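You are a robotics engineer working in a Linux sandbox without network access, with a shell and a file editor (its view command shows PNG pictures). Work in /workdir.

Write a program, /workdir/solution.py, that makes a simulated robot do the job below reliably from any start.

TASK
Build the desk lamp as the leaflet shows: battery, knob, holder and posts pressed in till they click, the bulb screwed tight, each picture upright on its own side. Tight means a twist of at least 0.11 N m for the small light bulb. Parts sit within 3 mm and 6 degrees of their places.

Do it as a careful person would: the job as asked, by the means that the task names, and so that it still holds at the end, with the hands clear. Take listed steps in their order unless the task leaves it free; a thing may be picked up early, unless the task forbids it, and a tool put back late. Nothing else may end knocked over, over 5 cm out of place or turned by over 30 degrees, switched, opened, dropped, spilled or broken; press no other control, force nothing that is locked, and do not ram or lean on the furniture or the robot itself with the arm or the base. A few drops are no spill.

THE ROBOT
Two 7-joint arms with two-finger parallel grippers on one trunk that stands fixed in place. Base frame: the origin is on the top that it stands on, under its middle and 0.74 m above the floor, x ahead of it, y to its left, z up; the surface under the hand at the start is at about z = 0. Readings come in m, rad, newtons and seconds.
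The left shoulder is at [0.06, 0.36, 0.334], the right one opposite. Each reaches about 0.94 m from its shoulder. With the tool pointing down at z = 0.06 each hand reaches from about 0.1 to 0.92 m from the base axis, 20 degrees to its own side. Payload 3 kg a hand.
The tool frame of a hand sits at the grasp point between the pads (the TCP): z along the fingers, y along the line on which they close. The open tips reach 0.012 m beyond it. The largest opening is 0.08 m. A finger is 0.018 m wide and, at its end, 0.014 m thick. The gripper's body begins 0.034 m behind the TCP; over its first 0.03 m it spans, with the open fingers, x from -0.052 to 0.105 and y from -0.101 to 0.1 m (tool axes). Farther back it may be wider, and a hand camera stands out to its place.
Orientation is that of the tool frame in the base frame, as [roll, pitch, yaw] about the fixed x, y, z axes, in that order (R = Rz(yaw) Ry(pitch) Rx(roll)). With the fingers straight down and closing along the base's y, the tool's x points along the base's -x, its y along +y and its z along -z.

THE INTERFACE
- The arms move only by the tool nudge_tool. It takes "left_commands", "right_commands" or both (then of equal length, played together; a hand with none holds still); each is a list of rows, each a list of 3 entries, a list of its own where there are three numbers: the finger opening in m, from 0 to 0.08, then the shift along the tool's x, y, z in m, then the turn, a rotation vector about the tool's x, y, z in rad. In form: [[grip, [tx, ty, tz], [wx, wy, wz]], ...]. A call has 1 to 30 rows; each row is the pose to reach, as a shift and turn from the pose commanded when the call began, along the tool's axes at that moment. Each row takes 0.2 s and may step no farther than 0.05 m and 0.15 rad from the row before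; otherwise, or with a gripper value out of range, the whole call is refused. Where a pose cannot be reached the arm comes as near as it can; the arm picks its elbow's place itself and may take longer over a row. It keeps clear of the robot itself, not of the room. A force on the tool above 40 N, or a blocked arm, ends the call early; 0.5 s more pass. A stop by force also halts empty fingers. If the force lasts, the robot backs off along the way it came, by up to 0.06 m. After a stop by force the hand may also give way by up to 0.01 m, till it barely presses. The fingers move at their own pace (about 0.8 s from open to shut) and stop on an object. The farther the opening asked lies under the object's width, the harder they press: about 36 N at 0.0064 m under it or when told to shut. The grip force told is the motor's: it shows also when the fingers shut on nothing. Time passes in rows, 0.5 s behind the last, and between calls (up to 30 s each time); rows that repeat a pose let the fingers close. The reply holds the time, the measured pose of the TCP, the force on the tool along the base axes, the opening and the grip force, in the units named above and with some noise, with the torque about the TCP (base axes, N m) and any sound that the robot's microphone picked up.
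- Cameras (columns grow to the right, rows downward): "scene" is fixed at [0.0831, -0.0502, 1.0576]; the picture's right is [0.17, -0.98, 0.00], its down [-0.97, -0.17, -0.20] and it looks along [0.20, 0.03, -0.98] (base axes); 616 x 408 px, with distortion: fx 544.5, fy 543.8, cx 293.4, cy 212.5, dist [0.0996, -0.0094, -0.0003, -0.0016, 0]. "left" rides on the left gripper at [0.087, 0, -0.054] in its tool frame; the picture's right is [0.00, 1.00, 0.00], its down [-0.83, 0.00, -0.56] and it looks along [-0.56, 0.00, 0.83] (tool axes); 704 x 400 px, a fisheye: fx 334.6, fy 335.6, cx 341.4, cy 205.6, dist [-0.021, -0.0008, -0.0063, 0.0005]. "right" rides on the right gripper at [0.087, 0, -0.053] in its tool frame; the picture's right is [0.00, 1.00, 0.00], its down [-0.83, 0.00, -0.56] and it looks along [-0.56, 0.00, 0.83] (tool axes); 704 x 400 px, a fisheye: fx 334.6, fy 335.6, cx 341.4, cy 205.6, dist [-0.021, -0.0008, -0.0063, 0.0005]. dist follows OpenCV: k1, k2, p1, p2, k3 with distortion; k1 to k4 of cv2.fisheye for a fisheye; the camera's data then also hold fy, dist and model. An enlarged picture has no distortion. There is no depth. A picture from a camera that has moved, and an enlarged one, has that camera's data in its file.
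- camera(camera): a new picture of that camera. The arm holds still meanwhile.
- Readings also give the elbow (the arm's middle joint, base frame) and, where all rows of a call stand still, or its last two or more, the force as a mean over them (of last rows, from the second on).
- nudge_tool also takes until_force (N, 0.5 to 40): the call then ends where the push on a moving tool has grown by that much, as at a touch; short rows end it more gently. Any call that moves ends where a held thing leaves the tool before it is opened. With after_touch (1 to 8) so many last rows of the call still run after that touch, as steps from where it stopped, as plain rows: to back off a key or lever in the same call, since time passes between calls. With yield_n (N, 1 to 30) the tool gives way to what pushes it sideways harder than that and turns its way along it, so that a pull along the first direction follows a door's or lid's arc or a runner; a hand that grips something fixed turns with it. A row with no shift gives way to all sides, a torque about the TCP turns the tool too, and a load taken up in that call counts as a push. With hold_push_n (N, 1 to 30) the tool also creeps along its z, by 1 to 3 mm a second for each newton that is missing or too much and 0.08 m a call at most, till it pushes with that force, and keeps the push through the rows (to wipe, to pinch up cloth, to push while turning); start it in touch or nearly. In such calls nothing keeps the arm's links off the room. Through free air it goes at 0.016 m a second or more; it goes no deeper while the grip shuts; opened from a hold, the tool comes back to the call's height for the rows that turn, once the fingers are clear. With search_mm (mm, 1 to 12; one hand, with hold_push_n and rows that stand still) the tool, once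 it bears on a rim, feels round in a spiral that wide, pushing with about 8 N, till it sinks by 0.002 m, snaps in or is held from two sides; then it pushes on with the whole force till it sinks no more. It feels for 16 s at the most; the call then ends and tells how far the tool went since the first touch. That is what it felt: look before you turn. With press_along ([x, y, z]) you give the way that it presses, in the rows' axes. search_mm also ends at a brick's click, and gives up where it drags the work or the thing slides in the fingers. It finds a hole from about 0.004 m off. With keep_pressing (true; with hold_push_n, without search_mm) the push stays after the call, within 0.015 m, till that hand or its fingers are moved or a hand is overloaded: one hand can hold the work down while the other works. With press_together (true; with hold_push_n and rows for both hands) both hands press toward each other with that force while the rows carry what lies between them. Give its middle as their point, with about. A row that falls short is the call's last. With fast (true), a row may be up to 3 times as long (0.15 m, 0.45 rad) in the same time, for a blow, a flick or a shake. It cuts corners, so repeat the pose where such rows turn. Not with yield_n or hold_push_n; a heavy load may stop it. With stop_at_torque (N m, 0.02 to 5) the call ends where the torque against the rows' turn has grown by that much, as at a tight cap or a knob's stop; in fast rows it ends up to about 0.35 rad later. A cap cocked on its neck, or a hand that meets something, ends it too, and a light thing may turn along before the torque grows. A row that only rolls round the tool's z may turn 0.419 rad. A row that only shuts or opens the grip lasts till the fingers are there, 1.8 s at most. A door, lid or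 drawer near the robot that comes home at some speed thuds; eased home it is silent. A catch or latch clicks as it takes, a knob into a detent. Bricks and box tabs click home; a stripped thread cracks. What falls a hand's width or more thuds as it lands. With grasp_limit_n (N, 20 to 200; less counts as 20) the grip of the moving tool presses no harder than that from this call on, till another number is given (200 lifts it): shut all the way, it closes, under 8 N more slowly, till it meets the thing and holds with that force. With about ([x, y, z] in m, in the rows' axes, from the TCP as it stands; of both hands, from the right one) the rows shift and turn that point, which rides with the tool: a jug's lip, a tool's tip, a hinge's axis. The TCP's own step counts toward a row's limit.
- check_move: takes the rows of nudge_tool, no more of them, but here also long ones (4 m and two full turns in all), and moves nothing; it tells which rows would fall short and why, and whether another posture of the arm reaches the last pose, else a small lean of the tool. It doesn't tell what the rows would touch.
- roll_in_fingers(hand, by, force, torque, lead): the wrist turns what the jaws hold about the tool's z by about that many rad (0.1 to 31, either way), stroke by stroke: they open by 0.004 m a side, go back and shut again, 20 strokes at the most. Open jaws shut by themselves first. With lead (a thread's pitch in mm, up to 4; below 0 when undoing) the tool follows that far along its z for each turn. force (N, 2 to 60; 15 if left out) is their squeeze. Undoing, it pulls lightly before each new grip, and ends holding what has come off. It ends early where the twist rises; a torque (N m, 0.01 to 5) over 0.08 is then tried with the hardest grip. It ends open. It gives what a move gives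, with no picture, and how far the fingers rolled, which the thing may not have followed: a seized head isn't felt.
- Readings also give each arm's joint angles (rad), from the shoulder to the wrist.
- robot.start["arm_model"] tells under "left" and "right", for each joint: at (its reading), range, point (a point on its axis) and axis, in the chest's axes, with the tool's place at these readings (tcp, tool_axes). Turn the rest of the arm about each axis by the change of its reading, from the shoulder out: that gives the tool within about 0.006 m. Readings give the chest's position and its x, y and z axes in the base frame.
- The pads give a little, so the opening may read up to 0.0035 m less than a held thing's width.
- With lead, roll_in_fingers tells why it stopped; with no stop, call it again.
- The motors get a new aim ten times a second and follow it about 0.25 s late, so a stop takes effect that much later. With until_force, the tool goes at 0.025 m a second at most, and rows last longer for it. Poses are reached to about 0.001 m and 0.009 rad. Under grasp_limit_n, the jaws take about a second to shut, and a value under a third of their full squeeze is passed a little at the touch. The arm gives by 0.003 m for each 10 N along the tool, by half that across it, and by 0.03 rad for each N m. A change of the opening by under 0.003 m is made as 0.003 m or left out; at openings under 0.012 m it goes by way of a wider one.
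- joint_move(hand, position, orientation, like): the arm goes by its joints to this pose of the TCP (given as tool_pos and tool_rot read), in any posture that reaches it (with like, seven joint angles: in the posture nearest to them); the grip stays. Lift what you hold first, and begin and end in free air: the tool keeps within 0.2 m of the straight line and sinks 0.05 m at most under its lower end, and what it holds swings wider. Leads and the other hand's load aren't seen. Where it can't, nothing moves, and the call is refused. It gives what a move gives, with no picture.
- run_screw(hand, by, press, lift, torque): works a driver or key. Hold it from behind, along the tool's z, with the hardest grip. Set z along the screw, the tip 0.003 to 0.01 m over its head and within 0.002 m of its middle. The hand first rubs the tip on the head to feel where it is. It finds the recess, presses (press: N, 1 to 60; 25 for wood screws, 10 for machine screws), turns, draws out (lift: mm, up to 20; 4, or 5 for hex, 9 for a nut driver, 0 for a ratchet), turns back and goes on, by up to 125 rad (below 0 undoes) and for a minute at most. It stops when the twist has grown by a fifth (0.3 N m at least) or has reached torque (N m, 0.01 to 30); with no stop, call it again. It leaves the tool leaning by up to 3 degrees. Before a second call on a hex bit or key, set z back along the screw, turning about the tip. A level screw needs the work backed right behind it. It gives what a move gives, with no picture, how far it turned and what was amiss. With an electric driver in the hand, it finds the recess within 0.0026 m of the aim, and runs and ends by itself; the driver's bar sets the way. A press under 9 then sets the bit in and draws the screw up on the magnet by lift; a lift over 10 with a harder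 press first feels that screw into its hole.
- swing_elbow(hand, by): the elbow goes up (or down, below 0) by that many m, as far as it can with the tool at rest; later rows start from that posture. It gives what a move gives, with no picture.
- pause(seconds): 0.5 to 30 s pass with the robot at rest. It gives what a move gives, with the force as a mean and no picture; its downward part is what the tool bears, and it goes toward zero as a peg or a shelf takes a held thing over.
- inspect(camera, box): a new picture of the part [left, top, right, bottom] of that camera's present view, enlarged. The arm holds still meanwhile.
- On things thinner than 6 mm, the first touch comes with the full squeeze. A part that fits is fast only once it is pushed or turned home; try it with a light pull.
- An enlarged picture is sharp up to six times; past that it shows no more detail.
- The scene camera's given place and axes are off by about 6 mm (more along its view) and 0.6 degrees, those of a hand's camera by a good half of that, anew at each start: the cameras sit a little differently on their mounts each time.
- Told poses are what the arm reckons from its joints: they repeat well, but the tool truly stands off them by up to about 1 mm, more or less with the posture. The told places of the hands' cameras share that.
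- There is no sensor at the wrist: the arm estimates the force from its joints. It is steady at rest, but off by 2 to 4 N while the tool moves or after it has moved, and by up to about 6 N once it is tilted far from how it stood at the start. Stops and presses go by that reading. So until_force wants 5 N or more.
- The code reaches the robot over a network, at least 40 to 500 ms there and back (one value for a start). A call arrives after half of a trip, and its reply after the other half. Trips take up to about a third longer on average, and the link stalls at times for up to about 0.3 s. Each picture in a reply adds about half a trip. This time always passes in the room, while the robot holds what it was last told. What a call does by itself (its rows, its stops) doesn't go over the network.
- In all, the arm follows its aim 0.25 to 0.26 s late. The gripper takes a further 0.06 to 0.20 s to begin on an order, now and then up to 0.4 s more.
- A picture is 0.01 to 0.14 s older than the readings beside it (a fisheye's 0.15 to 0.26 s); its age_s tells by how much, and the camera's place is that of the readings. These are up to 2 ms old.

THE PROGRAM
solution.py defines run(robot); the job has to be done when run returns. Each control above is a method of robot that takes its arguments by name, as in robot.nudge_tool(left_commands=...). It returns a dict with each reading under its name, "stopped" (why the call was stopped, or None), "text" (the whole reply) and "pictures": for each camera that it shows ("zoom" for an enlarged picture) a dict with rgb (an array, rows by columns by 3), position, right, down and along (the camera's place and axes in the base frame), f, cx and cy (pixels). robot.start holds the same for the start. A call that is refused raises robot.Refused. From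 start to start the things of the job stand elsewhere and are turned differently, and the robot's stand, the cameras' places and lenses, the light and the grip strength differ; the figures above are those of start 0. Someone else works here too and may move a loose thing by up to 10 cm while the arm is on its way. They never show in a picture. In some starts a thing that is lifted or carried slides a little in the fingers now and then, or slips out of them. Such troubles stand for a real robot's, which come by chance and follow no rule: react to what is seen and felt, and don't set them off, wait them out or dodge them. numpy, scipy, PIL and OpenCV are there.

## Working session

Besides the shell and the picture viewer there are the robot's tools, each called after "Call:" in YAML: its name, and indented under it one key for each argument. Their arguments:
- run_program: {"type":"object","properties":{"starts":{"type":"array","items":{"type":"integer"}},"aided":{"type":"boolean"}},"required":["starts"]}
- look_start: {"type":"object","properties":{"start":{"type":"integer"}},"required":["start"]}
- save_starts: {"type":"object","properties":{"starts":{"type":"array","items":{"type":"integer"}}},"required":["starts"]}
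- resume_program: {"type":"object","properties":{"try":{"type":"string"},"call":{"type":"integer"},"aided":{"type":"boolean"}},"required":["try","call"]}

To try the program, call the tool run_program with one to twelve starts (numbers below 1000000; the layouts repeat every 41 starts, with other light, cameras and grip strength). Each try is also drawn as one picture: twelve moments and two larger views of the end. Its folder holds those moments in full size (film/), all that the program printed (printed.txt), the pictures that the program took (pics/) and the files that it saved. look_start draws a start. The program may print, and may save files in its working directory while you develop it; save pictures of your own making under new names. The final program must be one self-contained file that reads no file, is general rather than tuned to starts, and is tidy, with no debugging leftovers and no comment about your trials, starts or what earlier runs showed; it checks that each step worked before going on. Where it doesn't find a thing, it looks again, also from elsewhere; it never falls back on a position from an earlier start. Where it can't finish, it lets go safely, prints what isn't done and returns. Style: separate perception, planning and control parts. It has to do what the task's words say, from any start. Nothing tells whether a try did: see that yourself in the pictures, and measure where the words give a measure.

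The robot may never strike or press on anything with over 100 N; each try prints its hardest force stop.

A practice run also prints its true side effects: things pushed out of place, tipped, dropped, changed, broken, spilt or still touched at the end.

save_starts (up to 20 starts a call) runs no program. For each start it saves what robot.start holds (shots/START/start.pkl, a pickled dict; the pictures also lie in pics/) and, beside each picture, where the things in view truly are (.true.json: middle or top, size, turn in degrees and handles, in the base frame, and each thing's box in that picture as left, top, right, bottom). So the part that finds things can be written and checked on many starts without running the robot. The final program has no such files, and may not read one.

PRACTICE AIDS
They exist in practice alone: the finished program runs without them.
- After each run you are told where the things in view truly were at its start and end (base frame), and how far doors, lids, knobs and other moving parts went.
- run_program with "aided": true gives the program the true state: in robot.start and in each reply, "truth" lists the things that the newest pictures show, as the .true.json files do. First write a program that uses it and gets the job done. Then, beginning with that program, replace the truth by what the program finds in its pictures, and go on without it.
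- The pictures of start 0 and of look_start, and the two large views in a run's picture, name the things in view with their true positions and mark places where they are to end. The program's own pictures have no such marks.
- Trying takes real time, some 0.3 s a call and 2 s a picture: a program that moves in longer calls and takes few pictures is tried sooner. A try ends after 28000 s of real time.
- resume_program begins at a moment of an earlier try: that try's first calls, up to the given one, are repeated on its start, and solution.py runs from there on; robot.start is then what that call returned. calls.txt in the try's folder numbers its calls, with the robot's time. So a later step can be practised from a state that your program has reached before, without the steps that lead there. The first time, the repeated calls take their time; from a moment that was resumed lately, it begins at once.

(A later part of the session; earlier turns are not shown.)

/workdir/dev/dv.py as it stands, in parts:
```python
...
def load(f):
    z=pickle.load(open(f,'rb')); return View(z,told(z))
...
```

```bash
cd /workdir/dev; cat dv.py x_collect.py x_flag.py
```

```text
import pickle,json,glob,sys,time
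for _f in ['p0_geo','p1_shapes','p2_kit','p3_vision','p4_find']: exec(open(f'/workdir/dev/{_f}.py').read())
np.set_printoptions(precision=2,suppress=True,linewidth=170)
def told(z):
    T=shift(*z['position']); T[:3,:3]=Rotation.from_matrix(np.c_[z['right'],z['down'],z['along']]).as_matrix(); return T
def load(f):
    z=pickle.load(open(f,'rb')); return View(z,told(z))
def overlay(view,items,gain=1.8,im=None,k=1):
    if im is None:
        im=np.clip(view.rgb[...,::-1]*gain,0,255).astype('u1').copy()
        if k!=1: im=cv2.resize(im,None,fx=k,fy=k,interpolation=cv2.INTER_CUBIC)
    for shape,pose,*b in items:
        L=outline(view,shape,pose,b[0] if b else (),900)
        for p,r in zip(L.pixels,L.rim): cv2.circle(im,tuple((((p+.5)*k-.5)*16).round().astype(int)),12,(0,255,255) if r else (255,0,255),-1,cv2.LINE_AA,4)
    return im
def report(view,shape,pose,reach=1e-3,b=()):
    L=outline(view,shape,pose,b,1500); z=apply(pose,L.points)[:,2]
    off,cl=find_edges(view,L,max(2,reach*view.f/z.mean()))
    for e in np.unique(L.edge):
        m=(L.edge==e)&(cl>.5)
        if m.sum()>=4: print('  ',shape.edges[e,0]*1e3,shape.edges[e,1]*1e3,'rim' if L.rim[m][0] else '   ',m.sum(),'%.2f'%np.median(off[m]*z[m]/view.f*1e3))
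def fit6(view,shape,T,spread=(.005,)*3+(.03,)*3,reaches=(5e-3,3e-3,1.5e-3,.7e-3,.4e-3,.4e-3),b=()):
    P=inv(view.pose)@T
    sd=0;x=adjust([Sighting(view,shape,lambda x:P@step_pose(x),list(b))],spread,reaches)
    return P@step_pose(x),x,sd
def tile(ims,cols,w=None):
    if w: ims=[cv2.resize(i,(w,int(w*i.shape[0]/i.shape[1])),interpolation=cv2.INTER_AREA) for i in ims]
    ims=list(ims)
    while len(ims)%cols: ims.append(ims[0]*0)
    cv2.imwrite('/workdir/tmp/a.png',np.vstack([np.hstack(ims[i:i+cols]) for i in range(0,len(ims),cols)]))

def G(im,gam=.55): return (255*(im[...,::-1]/255.)**gam).astype('u1')
def dimfit(views,make,p0,T0,psd=None,reaches=(4e-3,2e-3,1e-3,.6e-3,.4e-3,.4e-3),per=(.4e-3,.4e-3,.4e-3,2e-3,2e-3,2e-3),tsd=(.01,.01,.01,.05,.05,.1),verbose=True):
    """fit dimensions p (mm), a shared pose, and small per-view pose errors"""
    from scipy.optimize import least_squares
    p0=np.array(p0,float); n=len(p0); psd=np.ones(n)*1.0 if psd is None else np.array(psd,float)
    x=np.zeros(n+6+6*len(views)); sd=np.r_[psd,tsd,np.tile(per,len(views))]
    def pose(x,k): return inv(views[k].pose)@T0@step_pose(x[n:n+6])@step_pose(x[n+6+6*k:n+12+6*k])
    for reach in reaches:
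        S=make(*(p0+x[:n])); allp=np.vstack([q.points for q in S.pieces])
        D=[(np.vstack([q.points for q in make(*(p0+x[:n]+.01*np.eye(n)[i])).pieces])-allp)/.01 for i in range(n)]
        off0=np.cumsum([0]+[len(q.points) for q in S.pieces]); own=np.array([i for i,q in enumerate(S.pieces) for _ in q.edges])
        def idx(e,w): 
            q=S.pieces[own[e]]; return off0[own[e]]+np.argmin(np.linalg.norm(q.points-S.edges[e,w],axis=1))
        F=[]
        for k,v in enumerate(views):
            P=pose(x,k); L=outline(v,S,P,(),1000)
            sc=v.f/apply(P,L.points)[:,2].mean(); w=float(np.clip(reach*sc,2,60))
            off,cl=find_edges(v,L,w)
            ia=np.array([idx(e,0) for e in L.edge]); ib=np.array([idx(e,1) for e in L.edge])
            t=np.linalg.norm(L.points-allp[ia],axis=1)/np.linalg.norm(allp[ib]-allp[ia],axis=1)
            J=np.array([d[ia]*(1-t[:,None])+d[ib]*t[:,None] for d in D]).reshape(n,len(t),3)
            F.append((L,L.pixels+off[:,None]*L.normals,cl,w,J))
        x0=x.copy()
        def res(x):
            r=[]
            for k,(L,tg,cl,w,J) in enumerate(F):
                pts=L.points+np.tensordot(x[:n]-x0[:n],J,1)
                r.append(((tg-views[k].pixels(apply(pose(x,k),pts)))*L.normals).sum(1)*np.sqrt(cl)/w)
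            return np.concatenate(r)
        for it in range(4):
            r=res(x); Jm=np.stack([(res(x+np.eye(len(x))[i]*sd[i]*1e-3)-r)/(sd[i]*1e-3) for i in range(len(x))],1)
            W=1/(1+(r/.35)**2)**2
            H=Jm.T@(Jm*W[:,None])*4+np.diag(sd**-2); x=x-np.linalg.solve(H,4*Jm.T@(r*W)+x/sd**2)
    e=np.sqrt(np.diag(np.linalg.inv(H)))
    if verbose: print('p',p0+x[:n],'+-',e[:n]); print('pose',x[n:n+6]*1e3,'+-',e[n:n+6]*1e3); print(x[n+6:].reshape(-1,6)*1e3)
    return make(*(p0+x[:n])),[pose(x,k) for k in range(len(views))],T0@step_pose(x[n:n+6])
def views12(cal={'left':[2.44,-.47,2.08,4.92,2.65,-3.32],'right':[-1.91,2.62,-.48,-2.51,-1.31,6.94]}):
    out,T=pickle.load(open('/workdir/runs/007_start12/views.pkl','rb'))
    return mkviews(out,cal),T
def tpose(t,z=0): return flat_pose(*t['centre'][:2],math.radians(t['yaw']),z)
def show(views,S,Ps,cols=3,w=640): tile([overlay(v,[(S,P)],im=G(v.rgb).copy()) for v,P in zip(views,Ps)],cols,w)

def mkviews(out,cal=None):
    bal={}; V=[]
    for o in out:
        v=View(o,o['tool']@o['mount']@step_pose(np.array(cal[o['hand']] if cal else [0]*6)*1e-3),bal.get(o['hand'])); bal[o['hand']]=v.balance; v.name=o['name']; v.hand=o['hand']; v.tool=o['tool']; v.width=o['width']; v.hands=[Thing(FINGER,v.tool@turn(z=a)@shift(y=v.width/2)) for a in(0,math.pi)]; V.append(v)
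    return V
PAL=np.array([(60,130,200),(0,0,0),(255,255,255),(0,0,255),(255,0,0),(0,255,255),(0,255,0),(70,90,70),(200,0,200)],'u1')
from scipy.optimize import least_squares
def calib(views,B):
    Ps=[]
    for v in views:
        P,m=refine([v],Thing(BASE,B),B,(.01,.01,.01,.03,.03,.03,0),8e-3); Ps.append(inv(v.pose)@P)
    def res(x):
        r=[step_of(inv(B@step_pose(x[6:]))@v.pose@step_pose(x[:6])@P)/(.2e-3,.2e-3,.3e-3,1.5e-3,1.5e-3,.7e-3) for v,P in zip(views,Ps)]
        return np.r_[np.concatenate(r),x/(3e-3,3e-3,4e-3,7e-3,7e-3,7e-3,.02,.02,.4e-3,1.5e-3,1.5e-3,.1)]
    s=least_squares(res,np.zeros(12),x_scale=1e-3); return s.x*1e3,np.sqrt(np.mean(s.fun**2))
def start_views(s):
    import os
    f=f'/workdir/runs/008_start{s}/views.pkl' if s!=12 else '/workdir/runs/007_start12/views.pkl'
    out,T=pickle.load(open(f,'rb')); c=f'/workdir/tmp/cal{s}.json'
    if not os.path.exists(c):
        V=mkviews(out); cal={}
        for h in HANDS:
            x,r=calib([v for v in V if v.hand==h and v.name=='base'],tpose(T['lamp base'])); cal[h]=list(x[:6]); print(s,h,x,'%.2f'%r)
        json.dump(cal,open(c,'w'))
    return mkviews(out,json.load(open(c))),T
import pickle
def camera_pose(target,dist,azim,off):
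    return shift(*target)@turn(z=azim)@turn(y=-off)@shift(z=dist)@FINGERS_DOWN@turn(z=math.pi/2)
def run(robot):
    np.set_printoptions(precision=3,suppress=True,linewidth=160)
    link=Link(robot); C={h:Chain(robot.start,h) for h in HANDS}; A={h:Arm(link,h,C[h]) for h in HANDS}; E={h:Eye(link,A[h]) for h in HANDS}
    W=World([c.shoulder for c in C.values()]); P=Planner(W,C)
    for h in HANDS: A[h].glide(shift(-.05,0,.42-A[h].pose[2,3])@A[h].aim,.045)
    W.things['all']=Thing(Shape(Solid(box((100,600),1100,(0,140))),bulk=[box((100,600),1100,(0,140)),box((600,800),1100,(0,270))]),np.eye(4))
    T={}
    def note(r):
        for t in r.get('truth') or []: T[t['name']+('' if 'post' not in t['name'] else str(t['centre']))]=t
    note(robot.start)
    def other(h): o=OTHER[h]; return P.body(o,A[o].joints,hand_spheres(.08))[0]
    def goq(h,q):
        r=P.route(h,A[h].joints,q,hand_spheres(.08),other(h))
        if r is None: print('no route'); return False
        A[h].swing(r); return True
    def go(h,cam):
        tool=cam@inv(E[h].mount)
        q,c=P.postures(h,tool[None,None],other(h))
        if not np.isfinite(c[0]) or P.hand_room(tool[None],hand_spheres(.08))[0]<.005: print('no',h,c); return False
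        return goq(h,q[0,0])
    out=[]
    def snap(h,name,pts=None):
        v=E[h].snap(pts); out.append(dict(name=name,hand=h,rgb=v.rgb,f=v.f,cx=v.centre[0],cy=v.centre[1],tool=v.tool,told=v.told,mount=E[h].told_mount,width=A[h].width))
    for h in HANDS: goq(h,P.homes[h])
    for h,ys in (('right',(-.25,-.05)),('left',(.33,.1))):
        for y,off in zip(ys,(0,.2)):
            if go(h,camera_pose((.33+off*.5,y,0),.55,0,off)): snap(h,'survey')
        note(robot.camera(camera=h))
        b=T['lamp base']; B=flat_pose(*b['centre'][:2],math.radians(b['yaw']))
        az0=-.9 if h=='left' else .9
        for az,off,d in [(0,.6,.30),(-1.3,.6,.30),(1.3,.6,.3),(0,0,.3),(2.4,.5,.33),(-2.4,.3,.38)]:
            if go(h,camera_pose(B[:3,3],d,az0+az,off)): snap(h,'base',apply(B,BASE.corners))
        for n in ('bulb holder','small light bulb','lamp battery','dimmer knob','red heart panel','lamp roof'):
            t=T.get(n)
            if t and (t['centre'][1]>.05)==(h=='left'):
                for az,off in [(0,.3),(1.5*az0,.3),(-1.5*az0,.3)]:
                    if go(h,camera_pose(np.array(t['centre']),.3,az,off)): snap(h,n,np.array(t['centre'])+box(.16,.16,.02)); break
        if CLOSE:
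            for n,t in T.items():
                if (t['centre'][1]>.1)!=(h=='left') or n in('lamp base','lamp leaflet') or ('post' in n and 'post' in ''.join(o['name'] for o in out)) or 'tree' in n or 'star' in n: continue
                c=np.array(t['centre']); r=max(t['size'])/2+.005
                for az,off in [(0,.7),(1.6,.7),(-1.6,.7),(2.8,.6),(0,0)]:
                    if go(h,camera_pose(c,.33,az,off)): snap(h,n,c+box(2*r,2*r,t['size'][2])*.8)
        goq(h,P.homes[h])
    pickle.dump((out,T),open('views.pkl','wb'))
CLOSE=False
```

View /workdir/start0/pics/000_scene.png

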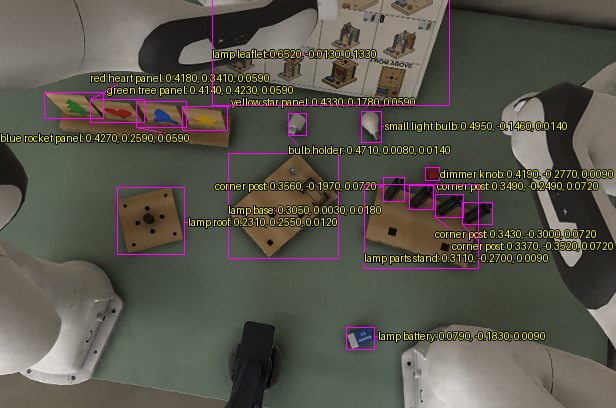

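```bash
cd /workdir; ls shots/0 shots/0/pics runs runs/008_start1 tmp pics; python3 -c "
import json
for t in json.load(open('shots/0/pics/000_scene.true.json')): print(t)
" | head -60; tail -30 runs/008_start1/calls.txt
```

```text
pics:

runs:
002_start0
003_start0
004_start0
005_start5
005_start6
005_start9
006_start0
007_start12
008_start1
008_start10
008_start2
008_start3
008_start4
008_start5
008_start6
008_start7
008_start8
008_start9

runs/008_start1:
calls.txt
film
film.png
pics
printed.txt
solution.py
views.pkl

shots/0:
pics
start.pkl

shots/0/pics:
000_left.json
000_left.png
000_left.true.json
000_right.json
000_right.png
000_right.true.json
000_scene.json
000_scene.png
000_scene.true.json

tmp:
a.png
b.png
cal1.json
cal10.json
cal12.json
cal12.pkl
cal2.json
cal3.json
cal4.json
cal5.json
cal6.json
cal7.json
cal8.json
cal9.json
leaf.png
sc0.png
sc12.png
sc18.png
sc6.png
t.py
time_s
things
44 63.7 s joint_move
45 64.8 s pause
46 65.0 s inspect
47 68.0 s joint_move
48 71.0 s joint_move
49 72.1 s pause
50 72.3 s inspect
51 75.4 s joint_move
52 76.6 s pause
53 76.7 s inspect
54 80.0 s joint_move
55 83.2 s joint_move
56 84.3 s pause
57 84.5 s inspect
58 86.4 s joint_move
59 88.1 s joint_move
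60 89.2 s pause
61 89.4 s inspect
62 93.9 s joint_move
63 95.1 s pause
64 95.2 s inspect
65 97.4 s joint_move
66 99.2 s joint_move
67 100.3 s pause
68 100.5 s inspect
69 102.3 s joint_move
70 104.0 s joint_move
71 105.2 s pause
72 105.3 s inspect
73 107.2 s joint_move
```

```bash
cd /workdir; python3 -c "
import json
for t in json.load(open('shots/0/pics/000_scene.true.json'))['things']: print(t)
" | head -60; cat runs/008_start1/printed.txt | tail -30
```

```text
{'name': 'lamp base', 'centre': [0.305, 0.003, 0.018], 'size': [0.12, 0.18, 0.035], 'yaw': 52.0, 'tilt': 0, 'foot_top_z': [0.0, 0.035], 'box': [228, 153, 338, 258]}
{'name': 'green tree panel', 'centre': [0.414, 0.423, 0.059], 'size': [0.071, 0.003, 0.109], 'yaw': -86.0, 'tilt': 1, 'foot_top_z': [0.004, 0.113], 'box': [44, 92, 103, 118]}
{'name': 'blue rocket panel', 'centre': [0.427, 0.259, 0.059], 'size': [0.071, 0.003, 0.109], 'yaw': -86.0, 'tilt': 1, 'foot_top_z': [0.004, 0.113], 'box': [136, 101, 186, 127]}
{'name': 'yellow star panel', 'centre': [0.433, 0.178, 0.059], 'size': [0.071, 0.003, 0.109], 'yaw': -86.0, 'tilt': 1, 'foot_top_z': [0.004, 0.113], 'box': [182, 106, 227, 130]}
{'name': 'red heart panel', 'centre': [0.418, 0.341, 0.059], 'size': [0.071, 0.003, 0.109], 'yaw': -86.0, 'tilt': 1, 'foot_top_z': [0.004, 0.113], 'box': [90, 99, 144, 122]}
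{'name': 'lamp roof', 'centre': [0.231, 0.255, 0.012], 'size': [0.108, 0.108, 0.024], 'yaw': 115.0, 'tilt': 0, 'foot_top_z': [0.0, 0.024], 'box': [117, 187, 184, 254]}
{'name': 'corner post', 'centre': [0.356, -0.197, 0.072], 'size': [0.016, 0.016, 0.13], 'yaw': -97.0, 'tilt': 0, 'foot_top_z': [0.007, 0.137], 'box': [383, 177, 404, 201]}
{'name': 'corner post', 'centre': [0.349, -0.249, 0.072], 'size': [0.016, 0.016, 0.13], 'yaw': -97.0, 'tilt': 0, 'foot_top_z': [0.007, 0.137], 'box': [409, 185, 433, 209]}
{'name': 'corner post', 'centre': [0.343, -0.3, 0.072], 'size': [0.016, 0.016, 0.13], 'yaw': -97.0, 'tilt': 0, 'foot_top_z': [0.007, 0.137], 'box': [435, 194, 463, 217]}
{'name': 'corner post', 'centre': [0.337, -0.352, 0.072], 'size': [0.016, 0.016, 0.13], 'yaw': -97.0, 'tilt': 0, 'foot_top_z': [0.007, 0.137], 'box': [462, 202, 492, 224]}
{'name': 'bulb holder', 'centre': [0.471, 0.008, 0.014], 'size': [0.028, 0.028, 0.037], 'yaw': 163.0, 'tilt': 90, 'foot_top_z': [0.0, 0.028], 'box': [288, 113, 306, 135]}
{'name': 'small light bulb', 'centre': [0.495, -0.146, 0.014], 'size': [0.035, 0.035, 0.061], 'yaw': -75.0, 'tilt': 75, 'foot_top_z': [-0.018, 0.045], 'box': [361, 111, 381, 142]}
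{'name': 'lamp battery', 'centre': [0.079, -0.183, 0.009], 'size': [0.048, 0.026, 0.017], 'yaw': 120.0, 'tilt': 0, 'foot_top_z': [0.0, 0.017], 'box': [346, 327, 374, 349]}
{'name': 'dimmer knob', 'centre': [0.419, -0.277, 0.009], 'size': [0.023, 0.023, 0.017], 'yaw': -51.0, 'tilt': 0, 'foot_top_z': [0.0, 0.017], 'box': [425, 167, 439, 180]}
{'name': 'lamp leaflet', 'centre': [0.652, -0.013, 0.133], 'size': [0.42, 0.193, 0.265], 'yaw': -90.0, 'tilt': 0, 'foot_top_z': [0.0, 0.265], 'box': [212, -2, 449, 105]}
{'name': 'lamp parts stand', 'centre': [0.311, -0.27, 0.009], 'size': [0.2, 0.11, 0.018], 'yaw': -97.0, 'tilt': 0, 'foot_top_z': [0.0, 0.018], 'box': [364, 184, 478, 268]}
no right [inf]
no left [inf]
no left [inf]
no left [inf]
no left [inf]
```

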